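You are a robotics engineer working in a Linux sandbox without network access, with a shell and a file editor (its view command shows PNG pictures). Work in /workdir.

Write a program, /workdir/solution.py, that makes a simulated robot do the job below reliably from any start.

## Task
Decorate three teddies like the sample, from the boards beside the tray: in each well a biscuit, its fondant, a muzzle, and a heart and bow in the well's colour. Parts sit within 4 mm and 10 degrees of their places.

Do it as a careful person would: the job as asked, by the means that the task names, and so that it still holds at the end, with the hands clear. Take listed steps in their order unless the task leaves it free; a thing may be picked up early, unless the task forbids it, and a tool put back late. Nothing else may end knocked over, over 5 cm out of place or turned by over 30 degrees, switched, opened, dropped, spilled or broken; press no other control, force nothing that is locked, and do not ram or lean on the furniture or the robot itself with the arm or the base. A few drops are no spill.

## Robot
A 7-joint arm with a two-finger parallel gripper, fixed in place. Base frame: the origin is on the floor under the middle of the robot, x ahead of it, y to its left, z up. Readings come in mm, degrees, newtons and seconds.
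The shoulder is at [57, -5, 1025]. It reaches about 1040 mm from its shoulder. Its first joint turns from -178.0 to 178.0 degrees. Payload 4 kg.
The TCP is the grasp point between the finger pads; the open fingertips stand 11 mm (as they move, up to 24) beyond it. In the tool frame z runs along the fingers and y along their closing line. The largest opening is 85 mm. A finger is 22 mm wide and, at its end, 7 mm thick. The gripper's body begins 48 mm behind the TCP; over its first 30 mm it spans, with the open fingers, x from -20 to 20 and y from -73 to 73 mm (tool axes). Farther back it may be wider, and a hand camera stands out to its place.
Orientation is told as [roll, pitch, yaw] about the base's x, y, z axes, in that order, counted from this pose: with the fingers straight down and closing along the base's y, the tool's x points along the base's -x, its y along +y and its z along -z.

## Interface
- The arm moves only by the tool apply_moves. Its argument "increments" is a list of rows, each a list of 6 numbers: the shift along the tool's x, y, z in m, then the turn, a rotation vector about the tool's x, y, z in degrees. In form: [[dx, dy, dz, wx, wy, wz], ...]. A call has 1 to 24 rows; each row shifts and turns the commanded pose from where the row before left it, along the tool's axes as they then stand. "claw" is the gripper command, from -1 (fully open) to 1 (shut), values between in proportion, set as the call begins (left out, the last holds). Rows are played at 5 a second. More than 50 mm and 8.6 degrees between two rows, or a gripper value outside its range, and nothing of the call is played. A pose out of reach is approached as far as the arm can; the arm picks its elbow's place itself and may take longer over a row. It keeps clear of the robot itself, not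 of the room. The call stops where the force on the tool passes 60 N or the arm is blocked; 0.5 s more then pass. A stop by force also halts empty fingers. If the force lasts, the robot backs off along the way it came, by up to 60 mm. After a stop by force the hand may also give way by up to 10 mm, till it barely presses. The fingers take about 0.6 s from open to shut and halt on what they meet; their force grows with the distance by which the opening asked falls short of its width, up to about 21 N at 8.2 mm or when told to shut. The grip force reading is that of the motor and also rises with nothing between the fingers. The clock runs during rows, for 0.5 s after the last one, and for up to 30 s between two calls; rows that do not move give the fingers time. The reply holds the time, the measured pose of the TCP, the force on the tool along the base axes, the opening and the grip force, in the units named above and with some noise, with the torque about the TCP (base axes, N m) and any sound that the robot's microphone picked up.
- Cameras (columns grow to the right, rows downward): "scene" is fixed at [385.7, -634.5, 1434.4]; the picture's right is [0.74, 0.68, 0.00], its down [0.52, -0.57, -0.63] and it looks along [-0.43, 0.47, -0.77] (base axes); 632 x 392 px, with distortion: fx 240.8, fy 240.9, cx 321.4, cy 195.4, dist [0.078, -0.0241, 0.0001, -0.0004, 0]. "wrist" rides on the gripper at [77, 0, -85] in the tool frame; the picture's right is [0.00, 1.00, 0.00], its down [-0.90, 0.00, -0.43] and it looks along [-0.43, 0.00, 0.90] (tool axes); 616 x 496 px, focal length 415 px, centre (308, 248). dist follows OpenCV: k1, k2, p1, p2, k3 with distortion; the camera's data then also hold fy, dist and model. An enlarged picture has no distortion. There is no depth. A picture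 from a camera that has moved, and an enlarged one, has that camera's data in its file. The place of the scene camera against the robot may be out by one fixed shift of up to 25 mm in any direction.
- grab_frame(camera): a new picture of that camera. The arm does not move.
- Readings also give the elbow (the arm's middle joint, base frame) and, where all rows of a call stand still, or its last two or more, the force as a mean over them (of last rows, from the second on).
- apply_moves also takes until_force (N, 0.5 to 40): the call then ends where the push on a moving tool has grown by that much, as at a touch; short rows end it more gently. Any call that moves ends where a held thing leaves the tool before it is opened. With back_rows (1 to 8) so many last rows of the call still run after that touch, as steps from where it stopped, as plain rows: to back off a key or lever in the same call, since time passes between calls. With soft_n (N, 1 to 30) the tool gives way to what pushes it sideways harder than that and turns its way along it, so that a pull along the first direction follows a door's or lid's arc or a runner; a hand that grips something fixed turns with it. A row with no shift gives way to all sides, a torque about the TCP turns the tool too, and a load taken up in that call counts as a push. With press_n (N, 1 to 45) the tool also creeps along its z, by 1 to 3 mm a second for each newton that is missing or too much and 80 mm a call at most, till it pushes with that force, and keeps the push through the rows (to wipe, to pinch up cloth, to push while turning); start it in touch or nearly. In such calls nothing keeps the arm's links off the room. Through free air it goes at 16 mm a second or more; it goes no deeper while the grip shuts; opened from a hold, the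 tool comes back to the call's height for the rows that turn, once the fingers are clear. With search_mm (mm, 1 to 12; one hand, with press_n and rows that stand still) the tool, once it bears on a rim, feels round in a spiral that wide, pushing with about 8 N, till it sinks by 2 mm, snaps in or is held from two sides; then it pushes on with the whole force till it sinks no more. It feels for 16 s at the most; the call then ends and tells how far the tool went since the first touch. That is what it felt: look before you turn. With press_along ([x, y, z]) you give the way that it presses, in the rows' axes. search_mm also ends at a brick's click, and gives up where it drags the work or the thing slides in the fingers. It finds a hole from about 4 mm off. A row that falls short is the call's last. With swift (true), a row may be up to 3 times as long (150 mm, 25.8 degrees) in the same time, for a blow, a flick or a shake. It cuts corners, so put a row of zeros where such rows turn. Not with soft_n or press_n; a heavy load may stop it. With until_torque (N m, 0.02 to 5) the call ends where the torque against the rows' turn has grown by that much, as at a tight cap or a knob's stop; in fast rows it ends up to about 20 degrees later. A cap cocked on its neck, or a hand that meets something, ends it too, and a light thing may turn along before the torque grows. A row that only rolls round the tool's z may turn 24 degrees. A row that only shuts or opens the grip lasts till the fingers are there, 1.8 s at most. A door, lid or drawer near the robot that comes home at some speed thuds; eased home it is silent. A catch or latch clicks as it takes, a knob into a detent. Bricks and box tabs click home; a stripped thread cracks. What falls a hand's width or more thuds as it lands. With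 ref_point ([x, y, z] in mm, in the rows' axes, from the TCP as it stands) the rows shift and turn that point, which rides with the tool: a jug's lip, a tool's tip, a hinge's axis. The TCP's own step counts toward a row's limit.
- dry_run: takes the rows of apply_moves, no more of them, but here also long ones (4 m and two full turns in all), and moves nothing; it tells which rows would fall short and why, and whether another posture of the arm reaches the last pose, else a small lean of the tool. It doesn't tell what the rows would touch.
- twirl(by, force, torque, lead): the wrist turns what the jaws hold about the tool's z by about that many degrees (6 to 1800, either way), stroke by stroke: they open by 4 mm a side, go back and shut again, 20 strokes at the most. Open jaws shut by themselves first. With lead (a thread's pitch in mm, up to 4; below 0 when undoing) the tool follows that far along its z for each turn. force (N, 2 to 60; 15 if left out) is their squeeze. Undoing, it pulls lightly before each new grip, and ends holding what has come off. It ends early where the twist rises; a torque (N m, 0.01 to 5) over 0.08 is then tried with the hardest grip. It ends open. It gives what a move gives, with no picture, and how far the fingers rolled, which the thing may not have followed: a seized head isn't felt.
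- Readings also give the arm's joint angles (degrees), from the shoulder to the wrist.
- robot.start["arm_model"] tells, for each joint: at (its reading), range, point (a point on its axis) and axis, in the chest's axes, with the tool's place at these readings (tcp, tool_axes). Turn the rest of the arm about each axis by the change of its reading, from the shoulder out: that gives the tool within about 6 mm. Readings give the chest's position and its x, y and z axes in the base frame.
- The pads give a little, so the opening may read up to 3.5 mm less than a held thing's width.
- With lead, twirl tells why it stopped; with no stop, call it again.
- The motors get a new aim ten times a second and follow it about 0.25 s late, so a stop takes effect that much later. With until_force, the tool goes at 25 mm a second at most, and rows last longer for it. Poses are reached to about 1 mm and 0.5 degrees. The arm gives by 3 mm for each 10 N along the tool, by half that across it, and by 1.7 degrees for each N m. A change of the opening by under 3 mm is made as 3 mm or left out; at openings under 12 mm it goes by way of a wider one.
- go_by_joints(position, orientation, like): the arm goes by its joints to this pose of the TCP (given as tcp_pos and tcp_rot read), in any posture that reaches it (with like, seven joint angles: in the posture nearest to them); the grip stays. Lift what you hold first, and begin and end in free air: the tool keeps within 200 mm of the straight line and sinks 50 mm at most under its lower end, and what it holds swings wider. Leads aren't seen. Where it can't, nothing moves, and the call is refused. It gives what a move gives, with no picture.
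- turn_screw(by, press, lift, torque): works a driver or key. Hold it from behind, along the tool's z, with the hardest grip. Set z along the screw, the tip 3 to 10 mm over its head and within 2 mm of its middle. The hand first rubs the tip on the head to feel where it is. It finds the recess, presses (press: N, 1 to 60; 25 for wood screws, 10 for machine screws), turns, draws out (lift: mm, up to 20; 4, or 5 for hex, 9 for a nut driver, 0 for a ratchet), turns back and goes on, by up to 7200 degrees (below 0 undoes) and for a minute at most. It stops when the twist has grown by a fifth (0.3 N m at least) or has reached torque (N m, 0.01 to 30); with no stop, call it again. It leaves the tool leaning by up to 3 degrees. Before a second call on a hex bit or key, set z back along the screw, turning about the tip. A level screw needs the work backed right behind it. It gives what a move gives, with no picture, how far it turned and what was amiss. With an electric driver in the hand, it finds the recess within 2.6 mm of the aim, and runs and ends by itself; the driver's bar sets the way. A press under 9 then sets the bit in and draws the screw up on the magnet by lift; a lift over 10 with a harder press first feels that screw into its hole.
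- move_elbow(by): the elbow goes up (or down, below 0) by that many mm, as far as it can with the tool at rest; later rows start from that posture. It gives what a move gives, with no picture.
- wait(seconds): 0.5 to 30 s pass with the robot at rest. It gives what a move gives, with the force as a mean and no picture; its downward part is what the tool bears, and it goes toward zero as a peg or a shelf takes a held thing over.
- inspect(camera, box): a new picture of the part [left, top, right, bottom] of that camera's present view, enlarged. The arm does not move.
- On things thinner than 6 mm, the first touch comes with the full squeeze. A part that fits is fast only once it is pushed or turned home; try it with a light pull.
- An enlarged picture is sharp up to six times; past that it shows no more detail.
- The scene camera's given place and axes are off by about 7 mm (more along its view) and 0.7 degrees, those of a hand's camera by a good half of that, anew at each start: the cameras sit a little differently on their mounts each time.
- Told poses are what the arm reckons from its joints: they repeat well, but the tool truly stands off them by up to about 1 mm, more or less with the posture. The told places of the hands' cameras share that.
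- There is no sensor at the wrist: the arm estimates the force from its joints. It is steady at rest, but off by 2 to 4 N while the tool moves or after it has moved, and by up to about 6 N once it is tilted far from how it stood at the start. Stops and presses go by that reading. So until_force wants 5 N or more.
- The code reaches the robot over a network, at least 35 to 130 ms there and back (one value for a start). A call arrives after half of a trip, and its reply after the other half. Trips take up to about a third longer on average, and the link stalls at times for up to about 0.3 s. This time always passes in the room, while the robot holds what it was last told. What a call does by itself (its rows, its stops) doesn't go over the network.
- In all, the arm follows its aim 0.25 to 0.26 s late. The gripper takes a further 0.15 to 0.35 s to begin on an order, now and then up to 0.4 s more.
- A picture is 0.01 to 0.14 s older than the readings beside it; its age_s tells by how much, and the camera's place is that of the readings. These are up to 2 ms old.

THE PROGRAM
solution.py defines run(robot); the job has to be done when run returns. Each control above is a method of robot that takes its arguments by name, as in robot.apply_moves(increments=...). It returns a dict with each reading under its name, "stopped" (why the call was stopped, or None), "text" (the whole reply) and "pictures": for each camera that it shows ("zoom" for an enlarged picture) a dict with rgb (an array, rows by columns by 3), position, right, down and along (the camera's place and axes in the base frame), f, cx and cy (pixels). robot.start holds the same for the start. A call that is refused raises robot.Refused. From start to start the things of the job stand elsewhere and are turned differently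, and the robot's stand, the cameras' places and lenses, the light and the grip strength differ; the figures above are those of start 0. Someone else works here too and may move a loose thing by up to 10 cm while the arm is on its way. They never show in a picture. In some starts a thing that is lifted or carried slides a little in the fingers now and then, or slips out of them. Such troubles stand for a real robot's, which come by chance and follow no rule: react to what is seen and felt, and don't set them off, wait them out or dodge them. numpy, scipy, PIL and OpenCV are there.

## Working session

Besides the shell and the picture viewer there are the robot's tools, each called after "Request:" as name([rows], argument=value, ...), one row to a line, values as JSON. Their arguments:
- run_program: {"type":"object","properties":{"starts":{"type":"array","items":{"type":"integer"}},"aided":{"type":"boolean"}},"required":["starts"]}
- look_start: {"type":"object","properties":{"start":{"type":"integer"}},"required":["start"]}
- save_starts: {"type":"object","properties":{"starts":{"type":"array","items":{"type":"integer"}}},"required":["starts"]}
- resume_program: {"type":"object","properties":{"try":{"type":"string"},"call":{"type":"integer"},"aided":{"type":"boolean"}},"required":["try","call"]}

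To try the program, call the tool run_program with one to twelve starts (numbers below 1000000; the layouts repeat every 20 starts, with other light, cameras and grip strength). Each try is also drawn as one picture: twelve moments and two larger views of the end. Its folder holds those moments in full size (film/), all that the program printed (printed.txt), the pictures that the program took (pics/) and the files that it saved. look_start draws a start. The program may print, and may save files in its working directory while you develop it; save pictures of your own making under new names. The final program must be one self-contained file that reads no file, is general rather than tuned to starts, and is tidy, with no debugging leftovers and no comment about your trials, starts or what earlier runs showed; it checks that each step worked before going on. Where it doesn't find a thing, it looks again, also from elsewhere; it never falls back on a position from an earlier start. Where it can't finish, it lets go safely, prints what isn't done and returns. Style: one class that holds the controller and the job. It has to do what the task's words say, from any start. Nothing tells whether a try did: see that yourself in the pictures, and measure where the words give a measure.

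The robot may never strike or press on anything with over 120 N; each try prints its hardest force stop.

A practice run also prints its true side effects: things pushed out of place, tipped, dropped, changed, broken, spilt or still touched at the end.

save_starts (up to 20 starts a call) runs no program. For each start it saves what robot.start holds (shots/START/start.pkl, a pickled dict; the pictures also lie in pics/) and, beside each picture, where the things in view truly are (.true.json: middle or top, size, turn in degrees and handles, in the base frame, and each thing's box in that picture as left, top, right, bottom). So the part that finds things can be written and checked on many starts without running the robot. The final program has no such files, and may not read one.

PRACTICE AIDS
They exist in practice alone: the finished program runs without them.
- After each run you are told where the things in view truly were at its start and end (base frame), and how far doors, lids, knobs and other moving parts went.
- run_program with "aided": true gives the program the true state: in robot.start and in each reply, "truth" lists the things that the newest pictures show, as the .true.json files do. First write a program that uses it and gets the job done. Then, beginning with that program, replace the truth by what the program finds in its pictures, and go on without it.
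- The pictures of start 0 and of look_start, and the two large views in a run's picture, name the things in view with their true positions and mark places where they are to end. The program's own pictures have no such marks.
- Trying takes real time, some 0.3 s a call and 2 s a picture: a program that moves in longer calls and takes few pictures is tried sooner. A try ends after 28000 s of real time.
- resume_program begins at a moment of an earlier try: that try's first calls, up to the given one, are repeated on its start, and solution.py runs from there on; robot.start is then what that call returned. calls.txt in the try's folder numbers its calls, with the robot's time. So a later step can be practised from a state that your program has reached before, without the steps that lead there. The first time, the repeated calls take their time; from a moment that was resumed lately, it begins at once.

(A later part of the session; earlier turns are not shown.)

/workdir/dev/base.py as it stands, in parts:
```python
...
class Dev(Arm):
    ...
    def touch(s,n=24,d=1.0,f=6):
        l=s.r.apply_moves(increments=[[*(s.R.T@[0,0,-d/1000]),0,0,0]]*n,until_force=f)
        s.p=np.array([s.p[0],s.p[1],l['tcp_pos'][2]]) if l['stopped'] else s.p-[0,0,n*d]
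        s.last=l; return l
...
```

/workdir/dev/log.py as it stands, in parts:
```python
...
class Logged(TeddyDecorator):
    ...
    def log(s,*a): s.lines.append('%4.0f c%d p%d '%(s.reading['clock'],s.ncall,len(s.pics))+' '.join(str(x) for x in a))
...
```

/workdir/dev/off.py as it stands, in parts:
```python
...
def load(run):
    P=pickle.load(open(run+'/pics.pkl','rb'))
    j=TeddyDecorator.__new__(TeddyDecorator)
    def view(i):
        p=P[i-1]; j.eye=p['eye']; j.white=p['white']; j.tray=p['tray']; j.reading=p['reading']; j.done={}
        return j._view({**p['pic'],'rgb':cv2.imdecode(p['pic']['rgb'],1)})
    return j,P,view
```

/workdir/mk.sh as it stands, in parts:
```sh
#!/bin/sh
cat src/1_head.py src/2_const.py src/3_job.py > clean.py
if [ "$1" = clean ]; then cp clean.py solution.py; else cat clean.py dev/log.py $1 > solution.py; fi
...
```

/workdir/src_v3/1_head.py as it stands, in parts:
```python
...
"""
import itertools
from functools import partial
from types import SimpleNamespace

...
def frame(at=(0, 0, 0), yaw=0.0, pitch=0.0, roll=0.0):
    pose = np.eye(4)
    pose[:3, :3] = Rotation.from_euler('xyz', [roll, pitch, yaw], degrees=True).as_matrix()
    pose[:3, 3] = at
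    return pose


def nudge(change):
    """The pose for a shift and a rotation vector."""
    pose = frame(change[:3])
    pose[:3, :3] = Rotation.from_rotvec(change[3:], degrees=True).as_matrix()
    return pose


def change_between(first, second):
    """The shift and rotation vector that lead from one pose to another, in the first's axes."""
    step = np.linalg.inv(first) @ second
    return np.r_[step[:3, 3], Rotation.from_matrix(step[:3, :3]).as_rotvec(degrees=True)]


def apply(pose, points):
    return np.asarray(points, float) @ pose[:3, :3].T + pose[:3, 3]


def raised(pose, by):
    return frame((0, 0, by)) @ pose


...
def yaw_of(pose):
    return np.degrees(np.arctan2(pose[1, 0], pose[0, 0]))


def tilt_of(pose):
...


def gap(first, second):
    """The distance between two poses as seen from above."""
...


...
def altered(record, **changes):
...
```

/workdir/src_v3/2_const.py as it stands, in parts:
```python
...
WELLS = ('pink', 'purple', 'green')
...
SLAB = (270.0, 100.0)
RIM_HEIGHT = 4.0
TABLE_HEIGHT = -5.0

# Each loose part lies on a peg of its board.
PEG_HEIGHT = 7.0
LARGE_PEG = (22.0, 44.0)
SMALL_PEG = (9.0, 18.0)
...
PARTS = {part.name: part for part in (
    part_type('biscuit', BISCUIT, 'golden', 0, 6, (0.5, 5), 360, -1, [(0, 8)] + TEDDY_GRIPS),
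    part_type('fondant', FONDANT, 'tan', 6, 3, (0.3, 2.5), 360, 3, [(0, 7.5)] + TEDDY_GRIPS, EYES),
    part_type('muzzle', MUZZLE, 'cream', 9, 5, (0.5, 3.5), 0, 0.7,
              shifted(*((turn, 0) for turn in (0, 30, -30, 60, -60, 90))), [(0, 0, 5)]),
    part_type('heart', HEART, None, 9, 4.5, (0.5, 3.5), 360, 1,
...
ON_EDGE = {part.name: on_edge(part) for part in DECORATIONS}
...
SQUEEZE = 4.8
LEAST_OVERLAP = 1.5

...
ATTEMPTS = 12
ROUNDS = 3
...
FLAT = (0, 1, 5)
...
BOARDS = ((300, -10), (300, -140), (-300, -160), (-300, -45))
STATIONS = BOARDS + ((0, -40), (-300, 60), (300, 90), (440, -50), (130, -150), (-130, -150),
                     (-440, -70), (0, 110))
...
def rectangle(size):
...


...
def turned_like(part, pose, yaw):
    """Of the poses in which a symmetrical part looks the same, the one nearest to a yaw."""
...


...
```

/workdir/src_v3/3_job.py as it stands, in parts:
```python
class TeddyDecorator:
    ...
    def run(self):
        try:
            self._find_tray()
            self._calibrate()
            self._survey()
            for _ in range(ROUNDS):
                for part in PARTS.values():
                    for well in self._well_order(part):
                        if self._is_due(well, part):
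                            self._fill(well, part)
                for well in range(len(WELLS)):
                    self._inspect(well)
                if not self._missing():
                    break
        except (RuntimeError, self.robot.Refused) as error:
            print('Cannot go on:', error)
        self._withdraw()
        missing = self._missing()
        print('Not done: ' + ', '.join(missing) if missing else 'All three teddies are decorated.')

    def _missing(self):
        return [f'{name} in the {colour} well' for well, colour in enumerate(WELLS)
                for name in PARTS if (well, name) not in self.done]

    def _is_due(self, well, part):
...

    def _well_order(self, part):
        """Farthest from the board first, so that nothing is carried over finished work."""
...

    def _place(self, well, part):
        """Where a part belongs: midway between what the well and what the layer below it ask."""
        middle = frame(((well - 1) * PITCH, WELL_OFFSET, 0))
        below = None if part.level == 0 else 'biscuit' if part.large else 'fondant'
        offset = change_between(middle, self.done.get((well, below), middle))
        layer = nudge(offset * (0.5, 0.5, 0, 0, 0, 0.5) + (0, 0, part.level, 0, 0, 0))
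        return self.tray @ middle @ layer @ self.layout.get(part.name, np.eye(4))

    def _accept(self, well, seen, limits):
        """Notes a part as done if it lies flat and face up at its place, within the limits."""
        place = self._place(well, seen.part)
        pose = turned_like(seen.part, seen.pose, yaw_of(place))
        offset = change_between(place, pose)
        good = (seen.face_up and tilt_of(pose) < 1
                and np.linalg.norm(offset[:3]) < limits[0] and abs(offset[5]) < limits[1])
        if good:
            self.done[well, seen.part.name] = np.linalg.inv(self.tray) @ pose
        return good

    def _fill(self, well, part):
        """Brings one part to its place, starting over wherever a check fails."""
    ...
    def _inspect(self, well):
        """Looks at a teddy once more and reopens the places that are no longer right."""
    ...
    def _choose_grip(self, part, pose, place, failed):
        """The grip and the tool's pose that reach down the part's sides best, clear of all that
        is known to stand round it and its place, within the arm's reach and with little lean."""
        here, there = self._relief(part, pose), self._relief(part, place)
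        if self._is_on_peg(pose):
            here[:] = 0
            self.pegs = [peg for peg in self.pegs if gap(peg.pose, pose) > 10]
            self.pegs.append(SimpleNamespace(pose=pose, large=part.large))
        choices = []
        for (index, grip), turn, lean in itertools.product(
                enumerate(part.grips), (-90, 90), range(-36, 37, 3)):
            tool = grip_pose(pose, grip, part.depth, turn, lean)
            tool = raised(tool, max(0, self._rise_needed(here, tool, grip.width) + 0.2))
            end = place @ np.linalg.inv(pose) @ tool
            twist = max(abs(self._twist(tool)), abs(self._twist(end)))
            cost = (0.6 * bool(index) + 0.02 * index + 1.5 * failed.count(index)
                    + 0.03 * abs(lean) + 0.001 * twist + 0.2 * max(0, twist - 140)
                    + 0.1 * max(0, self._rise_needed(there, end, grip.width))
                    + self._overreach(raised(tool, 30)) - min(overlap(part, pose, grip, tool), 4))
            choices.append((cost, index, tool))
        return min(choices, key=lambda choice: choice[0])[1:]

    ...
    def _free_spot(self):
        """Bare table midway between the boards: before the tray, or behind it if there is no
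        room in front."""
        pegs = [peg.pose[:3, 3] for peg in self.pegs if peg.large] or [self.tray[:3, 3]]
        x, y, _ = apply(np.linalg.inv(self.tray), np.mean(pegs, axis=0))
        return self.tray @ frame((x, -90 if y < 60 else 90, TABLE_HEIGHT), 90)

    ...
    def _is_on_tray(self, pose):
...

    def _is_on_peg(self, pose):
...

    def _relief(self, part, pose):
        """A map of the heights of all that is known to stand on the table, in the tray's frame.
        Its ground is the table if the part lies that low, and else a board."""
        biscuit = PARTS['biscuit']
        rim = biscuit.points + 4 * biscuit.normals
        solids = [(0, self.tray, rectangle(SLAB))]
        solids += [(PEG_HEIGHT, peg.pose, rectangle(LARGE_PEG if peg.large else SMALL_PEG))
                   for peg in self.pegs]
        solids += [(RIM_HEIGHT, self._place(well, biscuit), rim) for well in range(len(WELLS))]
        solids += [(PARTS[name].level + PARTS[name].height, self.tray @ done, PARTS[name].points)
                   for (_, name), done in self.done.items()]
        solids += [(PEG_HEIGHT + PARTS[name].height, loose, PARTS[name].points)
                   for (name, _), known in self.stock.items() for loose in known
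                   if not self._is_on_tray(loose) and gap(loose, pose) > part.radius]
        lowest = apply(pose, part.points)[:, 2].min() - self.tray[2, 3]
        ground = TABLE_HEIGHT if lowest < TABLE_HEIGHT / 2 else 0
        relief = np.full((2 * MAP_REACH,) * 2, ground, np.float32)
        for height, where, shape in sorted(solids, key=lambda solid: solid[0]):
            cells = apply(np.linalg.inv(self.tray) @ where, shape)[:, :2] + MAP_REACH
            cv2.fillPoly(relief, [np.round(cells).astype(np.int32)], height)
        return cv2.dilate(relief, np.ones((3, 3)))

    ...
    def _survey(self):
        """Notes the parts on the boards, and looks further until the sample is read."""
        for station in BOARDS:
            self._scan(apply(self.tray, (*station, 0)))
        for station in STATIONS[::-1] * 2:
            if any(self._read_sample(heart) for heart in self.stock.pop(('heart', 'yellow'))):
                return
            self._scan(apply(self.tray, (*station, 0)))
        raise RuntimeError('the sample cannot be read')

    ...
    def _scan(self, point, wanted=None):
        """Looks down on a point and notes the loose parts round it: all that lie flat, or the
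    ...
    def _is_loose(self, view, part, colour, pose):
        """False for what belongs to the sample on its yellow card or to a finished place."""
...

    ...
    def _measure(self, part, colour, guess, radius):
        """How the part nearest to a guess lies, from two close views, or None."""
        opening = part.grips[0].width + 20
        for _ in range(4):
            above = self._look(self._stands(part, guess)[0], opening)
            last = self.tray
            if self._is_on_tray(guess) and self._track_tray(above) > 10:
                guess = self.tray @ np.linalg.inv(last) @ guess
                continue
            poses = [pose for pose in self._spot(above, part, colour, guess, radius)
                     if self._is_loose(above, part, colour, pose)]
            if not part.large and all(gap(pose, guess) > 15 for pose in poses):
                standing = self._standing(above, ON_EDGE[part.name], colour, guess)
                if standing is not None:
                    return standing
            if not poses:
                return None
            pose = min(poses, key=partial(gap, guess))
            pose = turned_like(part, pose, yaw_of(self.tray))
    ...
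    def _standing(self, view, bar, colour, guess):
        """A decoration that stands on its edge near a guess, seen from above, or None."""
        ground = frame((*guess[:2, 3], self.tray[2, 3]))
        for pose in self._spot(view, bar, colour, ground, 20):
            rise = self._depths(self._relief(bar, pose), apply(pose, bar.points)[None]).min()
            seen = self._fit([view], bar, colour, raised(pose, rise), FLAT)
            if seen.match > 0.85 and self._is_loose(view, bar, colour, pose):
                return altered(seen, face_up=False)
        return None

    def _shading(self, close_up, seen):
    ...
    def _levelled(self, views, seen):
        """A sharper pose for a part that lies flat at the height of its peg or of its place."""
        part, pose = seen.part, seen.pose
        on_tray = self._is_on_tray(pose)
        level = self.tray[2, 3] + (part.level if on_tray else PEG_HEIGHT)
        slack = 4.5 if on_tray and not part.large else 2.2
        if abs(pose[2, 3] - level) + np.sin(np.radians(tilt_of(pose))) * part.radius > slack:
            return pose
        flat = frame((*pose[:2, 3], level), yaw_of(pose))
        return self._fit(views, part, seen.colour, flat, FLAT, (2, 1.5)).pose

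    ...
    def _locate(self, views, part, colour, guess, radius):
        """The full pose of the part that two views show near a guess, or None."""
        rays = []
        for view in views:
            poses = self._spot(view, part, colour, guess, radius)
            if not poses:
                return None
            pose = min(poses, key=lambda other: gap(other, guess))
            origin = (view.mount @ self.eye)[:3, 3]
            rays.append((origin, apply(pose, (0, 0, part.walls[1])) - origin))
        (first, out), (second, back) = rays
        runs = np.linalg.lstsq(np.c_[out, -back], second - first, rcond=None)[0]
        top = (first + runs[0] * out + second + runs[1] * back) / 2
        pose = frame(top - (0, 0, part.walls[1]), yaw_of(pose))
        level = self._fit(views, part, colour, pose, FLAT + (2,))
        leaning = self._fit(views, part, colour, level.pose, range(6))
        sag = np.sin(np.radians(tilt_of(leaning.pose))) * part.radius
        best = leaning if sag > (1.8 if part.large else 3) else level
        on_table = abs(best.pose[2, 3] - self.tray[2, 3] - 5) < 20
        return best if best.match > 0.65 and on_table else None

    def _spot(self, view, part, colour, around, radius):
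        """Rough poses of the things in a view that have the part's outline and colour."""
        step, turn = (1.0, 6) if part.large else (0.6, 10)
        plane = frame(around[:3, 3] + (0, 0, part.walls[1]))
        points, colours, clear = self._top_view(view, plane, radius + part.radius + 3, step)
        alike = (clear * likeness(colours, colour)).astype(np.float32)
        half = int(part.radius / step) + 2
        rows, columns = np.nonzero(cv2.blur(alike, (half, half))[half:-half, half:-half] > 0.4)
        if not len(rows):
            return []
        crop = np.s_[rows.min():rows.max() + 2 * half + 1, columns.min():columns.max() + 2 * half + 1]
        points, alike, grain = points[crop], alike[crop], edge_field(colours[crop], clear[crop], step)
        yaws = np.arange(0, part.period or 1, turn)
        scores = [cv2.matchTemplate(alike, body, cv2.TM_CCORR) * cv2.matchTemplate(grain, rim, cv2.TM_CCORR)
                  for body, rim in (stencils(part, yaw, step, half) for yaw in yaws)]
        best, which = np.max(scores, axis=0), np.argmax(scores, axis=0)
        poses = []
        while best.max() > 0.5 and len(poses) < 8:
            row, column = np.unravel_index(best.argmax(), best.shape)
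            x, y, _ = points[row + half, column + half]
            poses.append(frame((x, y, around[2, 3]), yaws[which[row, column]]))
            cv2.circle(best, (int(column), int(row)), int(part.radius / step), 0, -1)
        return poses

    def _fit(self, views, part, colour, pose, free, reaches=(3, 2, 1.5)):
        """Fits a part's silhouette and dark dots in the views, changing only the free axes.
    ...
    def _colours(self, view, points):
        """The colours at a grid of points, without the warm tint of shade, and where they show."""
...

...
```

View /workdir/pics/a.png

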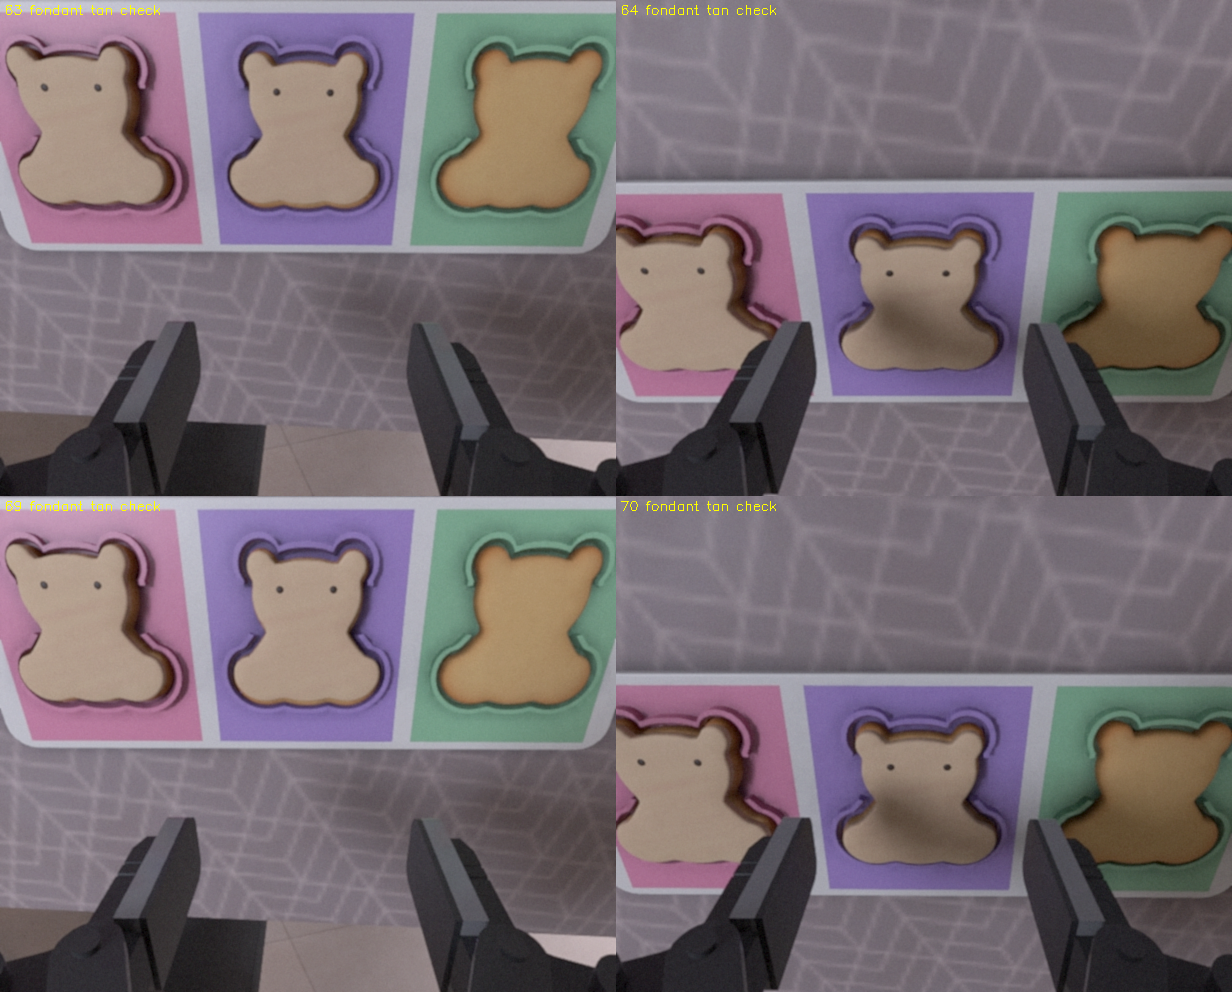

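```bash
cd /workdir && python - <<'E'
p='src/3_job.py'; s=open(p).read()
def rep(a,b,n=1):
    global s
    assert s.count(a)==n,(a,s.count(a)); s=s.replace(a,b)
rep('''            for _ in range(ROUNDS):
                for part in PARTS.values():
                    for well in self._well_order(part):
                        if self._is_due(well, part):
                            self._fill(well, part)
                for well in range(len(WELLS)):
                    self._inspect(well)
                if not self._missing():
                    break
''','''            for _ in range(ROUNDS):
                self._decorate()
                for well in range(len(WELLS)):
                    self._inspect(well)
                if not self._missing():
                    break
''')
rep('''    def _missing(self):
''','''    def _decorate(self):
        """Fills the open places, always the lowest layer first, and each twice at the most."""
        begun = Counter()
        while jobs := [(well, part) for part in PARTS.values() for well in self._well_order(part)
                       if self._is_due(well, part) and begun[well, part.name] < 2]:
            well, part = jobs[0]
            begun[well, part.name] += 1
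            self._fill(well, part)

    def _missing(self):
''')
rep('''    def _place(self, well, part):
        """Where a part belongs: midway between what the well and what the layer below it ask."""
''','''    def _place(self, well, part, share=0.5):
        """Where a part belongs by the well (share 0), by the layer below it (1), or in between."""
''')
rep("nudge(offset * (0.5, 0.5, 0, 0, 0, 0.5) + (0","nudge(offset * (share, share, 0, 0, 0, share) + (0")
rep('''        place = self._place(well, seen.part)
        pose = turned_like(seen.part, seen.pose, yaw_of(place))
        offset = change_between(place, pose)
        good = (seen.face_up and tilt_of(pose) < 1
                and np.linalg.norm(offset[:3]) < limits[0] and abs(offset[5]) < limits[1])
''','''        pose = turned_like(seen.part, seen.pose, yaw_of(self.tray))
        offsets = [change_between(self._place(well, seen.part, share), pose) for share in (0, 1)]
        good = seen.face_up and tilt_of(pose) < 1 and all(
            np.linalg.norm(offset[:3]) < limits[0] and abs(offset[5]) < limits[1]
            for offset in offsets)
''')
rep('''        here, there = self._relief(part, pose), self._relief(part, place)
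        if self._is_on_peg(pose):
            here[:] = 0
            self.pegs = [peg for peg in self.pegs if gap(peg.pose, pose) > 10]
            self.pegs.append(SimpleNamespace(pose=pose, large=part.large))
''','''        here, there = self._relief(part, pose), self._relief(part, place)
        if self._is_on_peg(pose):
            self.pegs = [peg for peg in self.pegs if gap(peg.pose, pose) > 10]
            self.pegs.append(SimpleNamespace(pose=pose, part=part, bare=True))
            here[:] = 0
        elif len(failed) >= ATTEMPTS // 2:
            here[:] = TABLE_HEIGHT  # The map may be out of date, so go by touch.
''')
rep("if peg.large] or","if peg.part.large] or")
a=s.index("        biscuit = PARTS['biscuit']\n        rim ="); b=s.index("        lowest = apply(pose, part.points)")
s=s[:a]+'''        biscuit = PARTS['biscuit']
        rim = biscuit.points + 4 * biscuit.normals
        solids = [(0, self.tray, rectangle(SLAB))]
        solids += [(RIM_HEIGHT, self._place(well, biscuit), rim) for well in range(len(WELLS))]
        solids += [(PARTS[name].level + PARTS[name].height, self.tray @ done, PARTS[name].points)
                   for (_, name), done in self.done.items()]
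        solids += [(PEG_HEIGHT, peg.pose, rectangle(LARGE_PEG if peg.part.large else SMALL_PEG))
                   for peg in self.pegs]
        solids += [(PEG_HEIGHT + peg.part.height, peg.pose, peg.part.points)
                   for peg in self.pegs if not peg.bare and gap(peg.pose, pose) > part.radius]
        for name in ('biscuit', 'fondant'):
            row = [peg.pose for peg in self.pegs if peg.part.name == name]
            if len(row) == len(WELLS):
                solids.append((0, np.mean(row, axis=0), rectangle(BOARD) - (0, ROW_OFFSET, 0)))
'''+s[b:]
rep('''            self._scan(apply(self.tray, (*station, 0)))
        for station in STATIONS[::-1] * 2:
''','''            self._scan(apply(self.tray, (*station, 0)))
        self.pegs = [SimpleNamespace(pose=pose, part=PARTS[name], bare=False)
                     for (name, _), known in self.stock.items() for pose in known
                     if not self._is_on_tray(pose)]
        for station in STATIONS[::-1] * 2:
''')
rep('''            poses = [pose for pose in self._spot(above, part, colour, guess, radius)
''','''            poses = [pose for pose in self._spot_near(above, part, colour, guess, radius)
''')
rep('''            poses = self._spot(view, part, colour, guess, radius)
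            if not poses:
''','''            poses = self._spot_near(view, part, colour, guess, radius)
            if not poses:
''')
rep('''    def _spot(self, view, part, colour, around, radius):
''','''    def _spot_near(self, view, part, colour, guess, radius):
        """Spots a part at the height of a guess, or else lower or higher."""
        for rise in (0, -6, 6, -12):
            if poses := self._spot(view, part, colour, raised(guess, rise), radius):
                break
        return poses

    def _spot(self, view, part, colour, around, radius):
''')
rep('''            if seen.match > 0.85 and self._is_loose(view, bar, colour, pose):
                return altered(seen, face_up=False)
        return None
''','''            if (seen.match > 0.75 and self._contrast(view, seen) > 0.06
                    and self._is_loose(view, bar, colour, pose)):
                return altered(seen, face_up=False)
        return None

    def _contrast(self, view, seen):
        """How well a part stands out all round, which a piece of a strip or rim does not."""
        part = seen.part
        rings = part.points + np.multiply.outer((-1.2, 3), part.normals) + (0, 0, part.walls[1])
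        (inside, around), _ = self._colours(view, apply(seen.pose, rings))
        steps = (around - np.median(inside, axis=0)) * (1, 1, 0.3)
        return np.percentile(np.linalg.norm(steps, axis=1), 5)
''')
rep('''        slack = 4.5 if on_tray and not part.large else 2.2
''','''        slack = 4.5 if on_tray and (pose[2, 3] < level or not part.large) else 2.2
''')
rep("for station in BOARDS:","for station in OVER_BOARDS:")
open(p,'w').write(s)
p='src/2_const.py'; s=open(p).read()
rep('''# Each loose part lies on a peg of its board.
''','''# Each loose part lies on a peg of its board; the large pegs form a row behind the board's middle.
BOARD = (250.0, 190.0)
ROW_OFFSET = 52.0
''')
rep("LEAST_OVERLAP = 1.5","LEAST_OVERLAP = 1.0")
s=s.replace("BOARDS","OVER_BOARDS")
open(p,'w').write(s)
p='src/1_head.py'; s=open(p).read()
rep("import itertools\n","import itertools\nfrom collections import Counter\n")
open(p,'w').write(s)
E
./mk.sh dev/drop.py; cat > dev/t12.py <<'E'
from off import *
import glob,re
TN={'heart':'tummy heart','bow':'sugar bow','muzzle':'sugar muzzle'}
for run in sorted(glob.glob('runs/02[345]_*')):
    L=open(run+'/log.txt').read()
    E=re.findall(r' p(\d+) !!  measure (\w+) \w+ \((\S+) (\S+) (\S+) y(\S+) t.*EDGE',L)
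    if not E: continue
    j,P,view=load(run); out=''
    for i,name,x,y,z,yaw in E:
        i=int(i); v=view(i); pose=frame((float(x),float(y),float(z)),float(yaw)); col=P[i-1]['tag'].split()[1]
        seen=j._fit([v],ON_EDGE[name],col,pose,FLAT)
        t=[t['tilt'] for t in P[i-1]['truth'] if t['name']==TN[name] and gap(pose,frame(t['centre']))<6]
        out+=' p%d %s%s m%.2f c%.2f;'%(i,name[0],t,seen.match,j._contrast(v,seen))
    print(run[5:],out)
for run,idx in (('020_start105',(20,28,40,96,107)),('021_start101',(20,)),('021_start110',(16,24))):
    j,P,view=load('runs/'+run)
    for i in idx:
        v=view(i); k='bow' if i>90 else 'muzzle'; col='green' if i>90 else 'cream'
        t=[t for t in P[i-1]['truth'] if t['name']==TN[k] and t['tilt']>60][0]; out=''
        for q in j._spot(v,ON_EDGE[k],col,frame((*t['centre'][:2],750)),130):
            seen=j._fit([v],ON_EDGE[k],col,q,FLAT)
            if seen.match>0.6: out+=' gap%d m%.2f c%.2f;'%(gap(q,frame(t['centre'])),seen.match,j._contrast(v,seen))
        print(run,i,out)
E
python dev/t12.py
```

```text
023_start102  p40 b[90] m1.00 c0.46; p48 b[90] m1.00 c0.46;
023_start112  p52 b[90] m1.00 c0.40;
024_start113  p60 b[90] m1.00 c0.49;
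025_start115  p111 m[90] m0.98 c0.12; p124 h[] m0.88 c0.01;
025_start116  p151 b[90] m1.00 c0.57; p153 b[90] m1.00 c0.56; p155 b[90] m1.00 c0.57; p157 b[90] m1.00 c0.57; p159 b[90] m1.00 c0.56; p161 b[90] m1.00 c0.57; p163 b[90] m1.00 c0.57; p165 b[90] m1.00 c0.57; p167 b[90] m1.00 c0.57; p186 b[90] m1.00 c0.43; p188 b[90] m1.00 c0.42;
025_start117  p277 b[90] m1.00 c0.42; p474 b[] m0.79 c0.02; p476 b[] m0.90 c0.02; p478 b[] m0.81 c0.02; p598 m[90] m0.95 c0.15;
025_start118  p143 b[] m0.90 c0.24;
020_start105 20  gap0 m1.00 c0.15;
020_start105 28  gap1 m1.00 c0.16;
020_start105 40  gap0 m1.00 c0.17;
020_start105 96  gap1 m1.00 c0.49;
020_start105 107  gap1 m1.00 c0.50;
021_start101 20  gap0 m0.89 c0.15;
021_start110 16  gap2 m1.00 c0.16;
021_start110 24  gap1 m0.98 c0.15;
```

Request:
run_program(starts=[114,117,120,121,122,123], aided=true)

```text
start 114: the program ran to its end; ended at 1398 s after 1030 calls; force stops 0; side effects: none; picture: runs/027_start114/film.png
truly, at the start (base frame, mm): teddy tray middle [469.0, 395.0, 754.0], turned -62.0 degrees; bare teddy biscuit middle [212.0, 701.0, 765.0], turned -51.0 degrees; fondant teddy cover middle [640.0, 250.0, 764.0], turned -41.0 degrees; sugar muzzle middle [189.0, 576.0, 764.0], turned -51.0 degrees; tummy heart middle [694.0, 95.0, 764.0], turned -41.0 degrees; sugar bow middle [584.0, 151.0, 765.0], turned -41.0 degrees; bare teddy biscuit middle [264.0, 637.0, 765.0], turned -51.0 degrees; fondant teddy cover middle [702.0, 197.0, 764.0], turned -41.0 degrees; sugar muzzle middle [218.0, 541.0, 764.0], turned -51.0 degrees; tummy heart middle [573.0, 200.0, 764.0], turned -41.0 degrees; sugar bow middle [644.0, 99.0, 765.0], turned -41.0 degrees; bare teddy biscuit middle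 [316.0, 574.0, 765.0], turned -51.0 degrees; fondant teddy cover middle [764.0, 143.0, 764.0], turned -41.0 degrees; sugar muzzle middle [247.0, 506.0, 764.0], turned -51.0 degrees; tummy heart middle [634.0, 147.0, 764.0], turned -41.0 degrees; sugar bow middle [705.0, 47.0, 764.0], turned -41.0 degrees
truly, at the end (base frame, mm): teddy tray middle [469.0, 395.0, 754.0], turned -62.0 degrees; bare teddy biscuit middle [432.0, 472.0, 758.0], turned -63.0 degrees; fondant teddy cover middle [433.0, 471.0, 763.0], turned -62.0 degrees; sugar muzzle middle [439.0, 475.0, 767.0], turned -107.0 degrees; tummy heart middle [418.0, 463.0, 767.0], turned -61.0 degrees; sugar bow middle [452.0, 483.0, 767.0], turned 119.0 degrees; bare teddy biscuit middle [473.0, 396.0, 758.0], turned -62.0 degrees; fondant teddy cover middle [474.0, 395.0, 763.0], turned -62.0 degrees; sugar muzzle middle [479.0, 398.0, 767.0], turned -48.0 degrees; tummy heart middle [459.0, 388.0, 767.0], turned -61.0 degrees; sugar bow middle [494.0, 407.0, 767.0], turned 118.0 degrees; bare teddy biscuit middle [513.0, 321.0, 758.0], turned -60.0 degrees; fondant teddy cover middle [513.0, 323.0, 763.0], turned -60.0 degrees; sugar muzzle middle [519.0, 325.0, 767.0], turned -22.0 degrees; tummy heart middle [499.0, 314.0, 767.0], turned -61.0 degrees; sugar bow middle [534.0, 333.0, 767.0], turned -59.0 degrees
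All three teddies are decorated.
worst [2.6 3.  0. ] hea0 2.6/1/0
cpu 79 pics 239 notes 60 slips 1

start 117: the program ran to its end; ended at 1429 s after 1138 calls; force stops 0; side effects: td fondant1 broken; picture: runs/027_start117/film.png
truly, at the start (base frame, mm): teddy tray middle [480.0, 474.0, 754.0], turned -48.0 degrees; bare teddy biscuit middle [229.0, 755.0, 765.0], turned -48.0 degrees; fondant teddy cover middle [649.0, 315.0, 764.0], turned -38.0 degrees; sugar muzzle middle [212.0, 629.0, 764.0], turned -48.0 degrees; tummy heart middle [711.0, 163.0, 764.0], turned -38.0 degrees; sugar bow middle [598.0, 213.0, 765.0], turned -38.0 degrees; bare teddy biscuit middle [284.0, 694.0, 765.0], turned -48.0 degrees; fondant teddy cover middle [714.0, 264.0, 764.0], turned -38.0 degrees; sugar muzzle middle [242.0, 596.0, 764.0], turned -48.0 degrees; tummy heart middle [584.0, 261.0, 764.0], turned -38.0 degrees; bare teddy biscuit middle [339.0, 634.0, 765.0], turned -48.0 degrees; fondant teddy cover middle [778.0, 214.0, 764.0], turned -38.0 degrees; sugar muzzle middle [273.0, 562.0, 764.0], turned -48.0 degrees; tummy heart middle [647.0, 212.0, 764.0], turned -38.0 degrees; sugar bow middle [724.0, 114.0, 764.0], turned -38.0 degrees; drying board middle [682.0, 223.0, 756.0], turned -38.0 degrees
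truly, at the end (base frame, mm): teddy tray middle [473.0, 481.0, 754.0], turned -48.0 degrees; bare teddy biscuit middle [418.0, 547.0, 758.0], turned -48.0 degrees; fondant teddy cover middle [419.0, 546.0, 763.0], turned -45.0 degrees; sugar muzzle middle [212.0, 629.0, 764.0], turned -48.0 degrees; tummy heart middle [408.0, 535.0, 767.0], turned -45.0 degrees; sugar bow middle [435.0, 564.0, 767.0], turned -48.0 degrees; bare teddy biscuit middle [475.0, 484.0, 758.0], turned -48.0 degrees; fondant teddy cover middle [502.0, 460.0, 762.0], turned -61.0 degrees; sugar muzzle middle [424.0, 550.0, 767.0], turned 149.0 degrees; bare teddy biscuit middle [533.0, 420.0, 758.0], turned -47.0 degrees; fondant teddy cover middle [533.0, 421.0, 763.0], turned -47.0 degrees; sugar muzzle middle [539.0, 424.0, 767.0], turned -41.0 degrees; tummy heart middle [522.0, 410.0, 767.0], turned -48.0 degrees; sugar bow middle [550.0, 436.0, 767.0], turned -47.0 degrees; rolling pin middle [678.0, 522.0, 763.0], turned 170.0 degrees; biscuit board middle [246.0, 659.0, 756.0], turned -48.0 degrees
truly, parts that move: pink gift box lid turns from 0 (shut) to 125 (open) degrees: -0 at the start, -0 to -0 on the way, -0 at the end; kitchen scale tare button slides from 0 (shut) to 2 (open) mm: -0 at the start, -0 to -0 on the way, -0 at the end
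Not done: fondant in the purple well, muzzle in the purple well, heart in the purple well, bow in the purple well
worst [85. 13.  3.] fon1 35.3/13/3 muz1 84.1/0/0 hea0 2.5/3/0 hea1 83.6/3/0 bow1 85.0/1/0
cpu 104 pics 322 notes 45 slips 2

start 120: the program ran to its end; ended at 2735 s after 2094 calls; force stops 0; side effects: td fondant2 broken; picture: runs/027_start120/film.png
truly, at the start (base frame, mm): teddy tray middle [463.0, 505.0, 754.0], turned -38.0 degrees; bare teddy biscuit middle [195.0, 785.0, 765.0], turned -45.0 degrees; fondant teddy cover middle [612.0, 364.0, 764.0], turned -43.0 degrees; sugar muzzle middle [184.0, 658.0, 764.0], turned -45.0 degrees; tummy heart middle [661.0, 208.0, 764.0], turned -43.0 degrees; sugar bow middle [553.0, 267.0, 765.0], turned -43.0 degrees; bare teddy biscuit middle [253.0, 727.0, 765.0], turned -45.0 degrees; fondant teddy cover middle [673.0, 309.0, 764.0], turned -43.0 degrees; sugar muzzle middle [216.0, 627.0, 764.0], turned -45.0 degrees; tummy heart middle [544.0, 316.0, 764.0], turned -43.0 degrees; sugar bow middle [612.0, 213.0, 765.0], turned -43.0 degrees; bare teddy biscuit middle [311.0, 669.0, 765.0], turned -45.0 degrees; fondant teddy cover middle [733.0, 253.0, 764.0], turned -43.0 degrees; sugar muzzle middle [248.0, 595.0, 764.0], turned -45.0 degrees; tummy heart middle [602.0, 262.0, 764.0], turned -43.0 degrees; sugar bow middle [671.0, 159.0, 764.0], turned -43.0 degrees
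truly, at the end (base frame, mm): teddy tray middle [463.0, 505.0, 754.0], turned -38.0 degrees; bare teddy biscuit middle [397.0, 561.0, 758.0], turned -37.0 degrees; fondant teddy cover middle [398.0, 562.0, 763.0], turned -38.0 degrees; sugar muzzle middle [536.0, 461.0, 767.0], turned -55.0 degrees; tummy heart middle [388.0, 549.0, 767.0], turned -38.0 degrees; sugar bow middle [413.0, 579.0, 767.0], turned -37.0 degrees; bare teddy biscuit middle [466.0, 508.0, 758.0], turned -38.0 degrees; fondant teddy cover middle [466.0, 507.0, 763.0], turned -37.0 degrees; sugar muzzle middle [400.0, 567.0, 767.0], turned -87.0 degrees; tummy heart middle [456.0, 494.0, 767.0], turned -37.0 degrees; sugar bow middle [481.0, 527.0, 767.0], turned 143.0 degrees; bare teddy biscuit middle [533.0, 456.0, 758.0], turned -38.0 degrees; fondant teddy cover middle [532.0, 457.0, 763.0], turned -38.0 degrees; sugar muzzle middle [470.0, 513.0, 767.0], turned 87.0 degrees; tummy heart middle [524.0, 444.0, 767.0], turned -39.0 degrees; sugar bow middle [548.0, 475.0, 767.0], turned 142.0 degrees
truly, parts that move: pink gift box lid turns from 0 (shut) to 125 (open) degrees: -0 at the start, -0 to -0 on the way, -0 at the end; kitchen scale tare button slides from 0 (shut) to 2 (open) mm: -0 at the start, -0 to -0 on the way, -0 at the end
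All three teddies are decorated.
worst [2.3 1.  0. ] 
cpu 165 pics 494 notes 205 slips 2

start 121: the program ran to its end; ended at 1522 s after 1026 calls; force stops 0; side effects: none; picture: runs/027_start121/film.png
truly, at the start (base frame, mm): teddy tray middle [463.0, 442.0, 754.0], turned -53.0 degrees; bare teddy biscuit middle [180.0, 729.0, 765.0], turned -49.0 degrees; fondant teddy cover middle [613.0, 294.0, 764.0], turned -45.0 degrees; tummy heart middle [655.0, 135.0, 764.0], turned -45.0 degrees; sugar bow middle [549.0, 199.0, 765.0], turned -45.0 degrees; bare teddy biscuit middle [234.0, 668.0, 765.0], turned -49.0 degrees; fondant teddy cover middle [671.0, 235.0, 764.0], turned -45.0 degrees; sugar muzzle middle [190.0, 570.0, 764.0], turned -49.0 degrees; tummy heart middle [542.0, 249.0, 764.0], turned -45.0 degrees; sugar bow middle [606.0, 142.0, 765.0], turned -45.0 degrees; bare teddy biscuit middle [288.0, 606.0, 765.0], turned -49.0 degrees; fondant teddy cover middle [729.0, 177.0, 764.0], turned -45.0 degrees; sugar muzzle middle [220.0, 536.0, 764.0], turned -49.0 degrees; tummy heart middle [599.0, 192.0, 764.0], turned -45.0 degrees; sugar bow middle [662.0, 86.0, 764.0], turned -45.0 degrees; biscuit board middle [195.0, 633.0, 756.0], turned -49.0 degrees
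truly, at the end (base frame, mm): teddy tray middle [463.0, 442.0, 754.0], turned -53.0 degrees; bare teddy biscuit middle [414.0, 514.0, 758.0], turned -53.0 degrees; fondant teddy cover middle [415.0, 514.0, 763.0], turned -54.0 degrees; sugar muzzle middle [420.0, 518.0, 767.0], turned -21.0 degrees; tummy heart middle [401.0, 504.0, 767.0], turned -56.0 degrees; sugar bow middle [433.0, 527.0, 767.0], turned 127.0 degrees; bare teddy biscuit middle [466.0, 445.0, 758.0], turned -55.0 degrees; fondant teddy cover middle [466.0, 445.0, 763.0], turned -54.0 degrees; sugar muzzle middle [471.0, 449.0, 767.0], turned -35.0 degrees; tummy heart middle [453.0, 437.0, 767.0], turned -59.0 degrees; sugar bow middle [485.0, 458.0, 767.0], turned 127.0 degrees; bare teddy biscuit middle [519.0, 377.0, 758.0], turned -53.0 degrees; fondant teddy cover middle [518.0, 376.0, 763.0], turned -52.0 degrees; sugar muzzle middle [524.0, 380.0, 767.0], turned -96.0 degrees; tummy heart middle [503.0, 365.0, 767.0], turned -53.0 degrees; sugar bow middle [536.0, 389.0, 767.0], turned 128.0 degrees
truly, parts that move: kitchen scale tare button slides from 0 (shut) to 2 (open) mm: -0 at the start, -0 to -0 on the way, -0 at the end; pink gift box lid turns from 0 (shut) to 125 (open) degrees: -0 at the start, -0 to -0 on the way, -0 at the end
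All three teddies are decorated.
worst [2.9 6.  0. ] hea1 2.1/6/0 hea2 2.9/0/0
cpu 87 pics 240 notes 103 slips 1

start 122: the program ran to its end; ended at 3047 s after 2386 calls; force stops 0; side effects: none; picture: runs/027_start122/film.png
truly, at the start (base frame, mm): teddy tray middle [465.0, 310.0, 754.0], turned -55.0 degrees; bare teddy biscuit middle [203.0, 612.0, 765.0], turned -39.0 degrees; fondant teddy cover middle [654.0, 192.0, 764.0], turned -47.0 degrees; sugar muzzle middle [205.0, 485.0, 764.0], turned -39.0 degrees; tummy heart middle [692.0, 33.0, 764.0], turned -47.0 degrees; sugar bow middle [588.0, 99.0, 765.0], turned -47.0 degrees; bare teddy biscuit middle [266.0, 560.0, 765.0], turned -39.0 degrees; fondant teddy cover middle [711.0, 133.0, 764.0], turned -47.0 degrees; sugar muzzle middle [240.0, 456.0, 764.0], turned -39.0 degrees; tummy heart middle [582.0, 149.0, 764.0], turned -47.0 degrees; sugar bow middle [643.0, 41.0, 765.0], turned -47.0 degrees; bare teddy biscuit middle [330.0, 508.0, 765.0], turned -39.0 degrees; fondant teddy cover middle [767.0, 73.0, 764.0], turned -47.0 degrees; sugar muzzle middle [275.0, 428.0, 764.0], turned -39.0 degrees; tummy heart middle [637.0, 91.0, 764.0], turned -47.0 degrees; sugar bow middle [698.0, -17.0, 764.0], turned -47.0 degrees
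truly, at the end (base frame, mm): teddy tray middle [464.0, 309.0, 754.0], turned -55.0 degrees; bare teddy biscuit middle [417.0, 382.0, 758.0], turned -53.0 degrees; fondant teddy cover middle [418.0, 381.0, 763.0], turned -55.0 degrees; sugar muzzle middle [426.0, 386.0, 767.0], turned 169.0 degrees; tummy heart middle [405.0, 372.0, 767.0], turned -56.0 degrees; sugar bow middle [436.0, 394.0, 767.0], turned -54.0 degrees; bare teddy biscuit middle [467.0, 312.0, 758.0], turned -56.0 degrees; fondant teddy cover middle [464.0, 315.0, 763.0], turned -55.0 degrees; sugar muzzle middle [469.0, 318.0, 767.0], turned -167.0 degrees; tummy heart middle [451.0, 305.0, 767.0], turned -59.0 degrees; sugar bow middle [486.0, 325.0, 767.0], turned -54.0 degrees; bare teddy biscuit middle [517.0, 240.0, 758.0], turned -55.0 degrees; fondant teddy cover middle [513.0, 249.0, 763.0], turned -52.0 degrees; sugar muzzle middle [518.0, 254.0, 767.0], turned -127.0 degrees; tummy heart middle [540.0, 221.0, 757.0], turned -91.0 degrees; sugar bow middle [530.0, 262.0, 767.0], turned -51.0 degrees
Not done: muzzle in the purple well, heart in the purple well, fondant in the green well, muzzle in the green well, heart in the green well, bow in the green well
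worst [38.8 36.   0. ] fon1 4.9/0/0 fon2 8.9/3/0 muz1 4.8/0/0 muz2 10.1/0/0 hea1 4.4/4/0 hea2 38.8/36/0 bow2 9.7/4/0
cpu 178 pics 579 notes 221 slips 2

start 123: the program ran to its end; ended at 1369 s after 1052 calls; force stops 0; side effects: none; picture: runs/027_start123/film.png
truly, at the start (base frame, mm): teddy tray middle [389.0, 408.0, 754.0], turned -47.0 degrees; bare teddy biscuit middle [144.0, 705.0, 765.0], turned -52.0 degrees; fondant teddy cover middle [553.0, 265.0, 764.0], turned -39.0 degrees; tummy heart middle [611.0, 112.0, 764.0], turned -39.0 degrees; sugar bow middle [499.0, 165.0, 765.0], turned -39.0 degrees; bare teddy biscuit middle [195.0, 641.0, 765.0], turned -52.0 degrees; fondant teddy cover middle [617.0, 213.0, 764.0], turned -39.0 degrees; tummy heart middle [487.0, 213.0, 764.0], turned -39.0 degrees; sugar bow middle [561.0, 114.0, 765.0], turned -39.0 degrees; bare teddy biscuit middle [246.0, 577.0, 765.0], turned -52.0 degrees; fondant teddy cover middle [680.0, 161.0, 764.0], turned -39.0 degrees; tummy heart middle [549.0, 163.0, 764.0], turned -39.0 degrees; sugar bow middle [623.0, 63.0, 764.0], turned -39.0 degrees; drying board middle [584.0, 173.0, 756.0], turned -39.0 degrees
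truly, at the end (base frame, mm): teddy tray middle [390.0, 409.0, 754.0], turned -47.0 degrees; bare teddy biscuit middle [334.0, 474.0, 758.0], turned -47.0 degrees; fondant teddy cover middle [332.0, 476.0, 763.0], turned -47.0 degrees; sugar muzzle middle [338.0, 479.0, 767.0], turned -109.0 degrees; tummy heart middle [322.0, 464.0, 767.0], turned -47.0 degrees; sugar bow middle [350.0, 490.0, 767.0], turned -47.0 degrees; bare teddy biscuit middle [392.0, 411.0, 758.0], turned -48.0 degrees; fondant teddy cover middle [393.0, 411.0, 763.0], turned -49.0 degrees; sugar muzzle middle [397.0, 415.0, 767.0], turned -64.0 degrees; tummy heart middle [381.0, 401.0, 767.0], turned -51.0 degrees; sugar bow middle [411.0, 426.0, 767.0], turned -48.0 degrees; bare teddy biscuit middle [453.0, 348.0, 758.0], turned -46.0 degrees; fondant teddy cover middle [455.0, 348.0, 763.0], turned -47.0 degrees; sugar muzzle middle [458.0, 352.0, 767.0], turned -58.0 degrees; tummy heart middle [443.0, 336.0, 767.0], turned -48.0 degrees; sugar bow middle [470.0, 363.0, 767.0], turned -47.0 degrees
truly, parts that move: pink gift box lid turns from 0 (shut) to 125 (open) degrees: -0 at the start, -0 to -0 on the way, -0 at the end; kitchen scale tare button slides from 0 (shut) to 2 (open) mm: -0 at the start, -0 to -0 on the way, -0 at the end
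All three teddies are decorated.
worst [3.6 4.  0. ] fon0 2.7/0/0 fon2 3.5/0/0 hea2 3.6/1/0
cpu 79 pics 255 notes 97 slips 1
```

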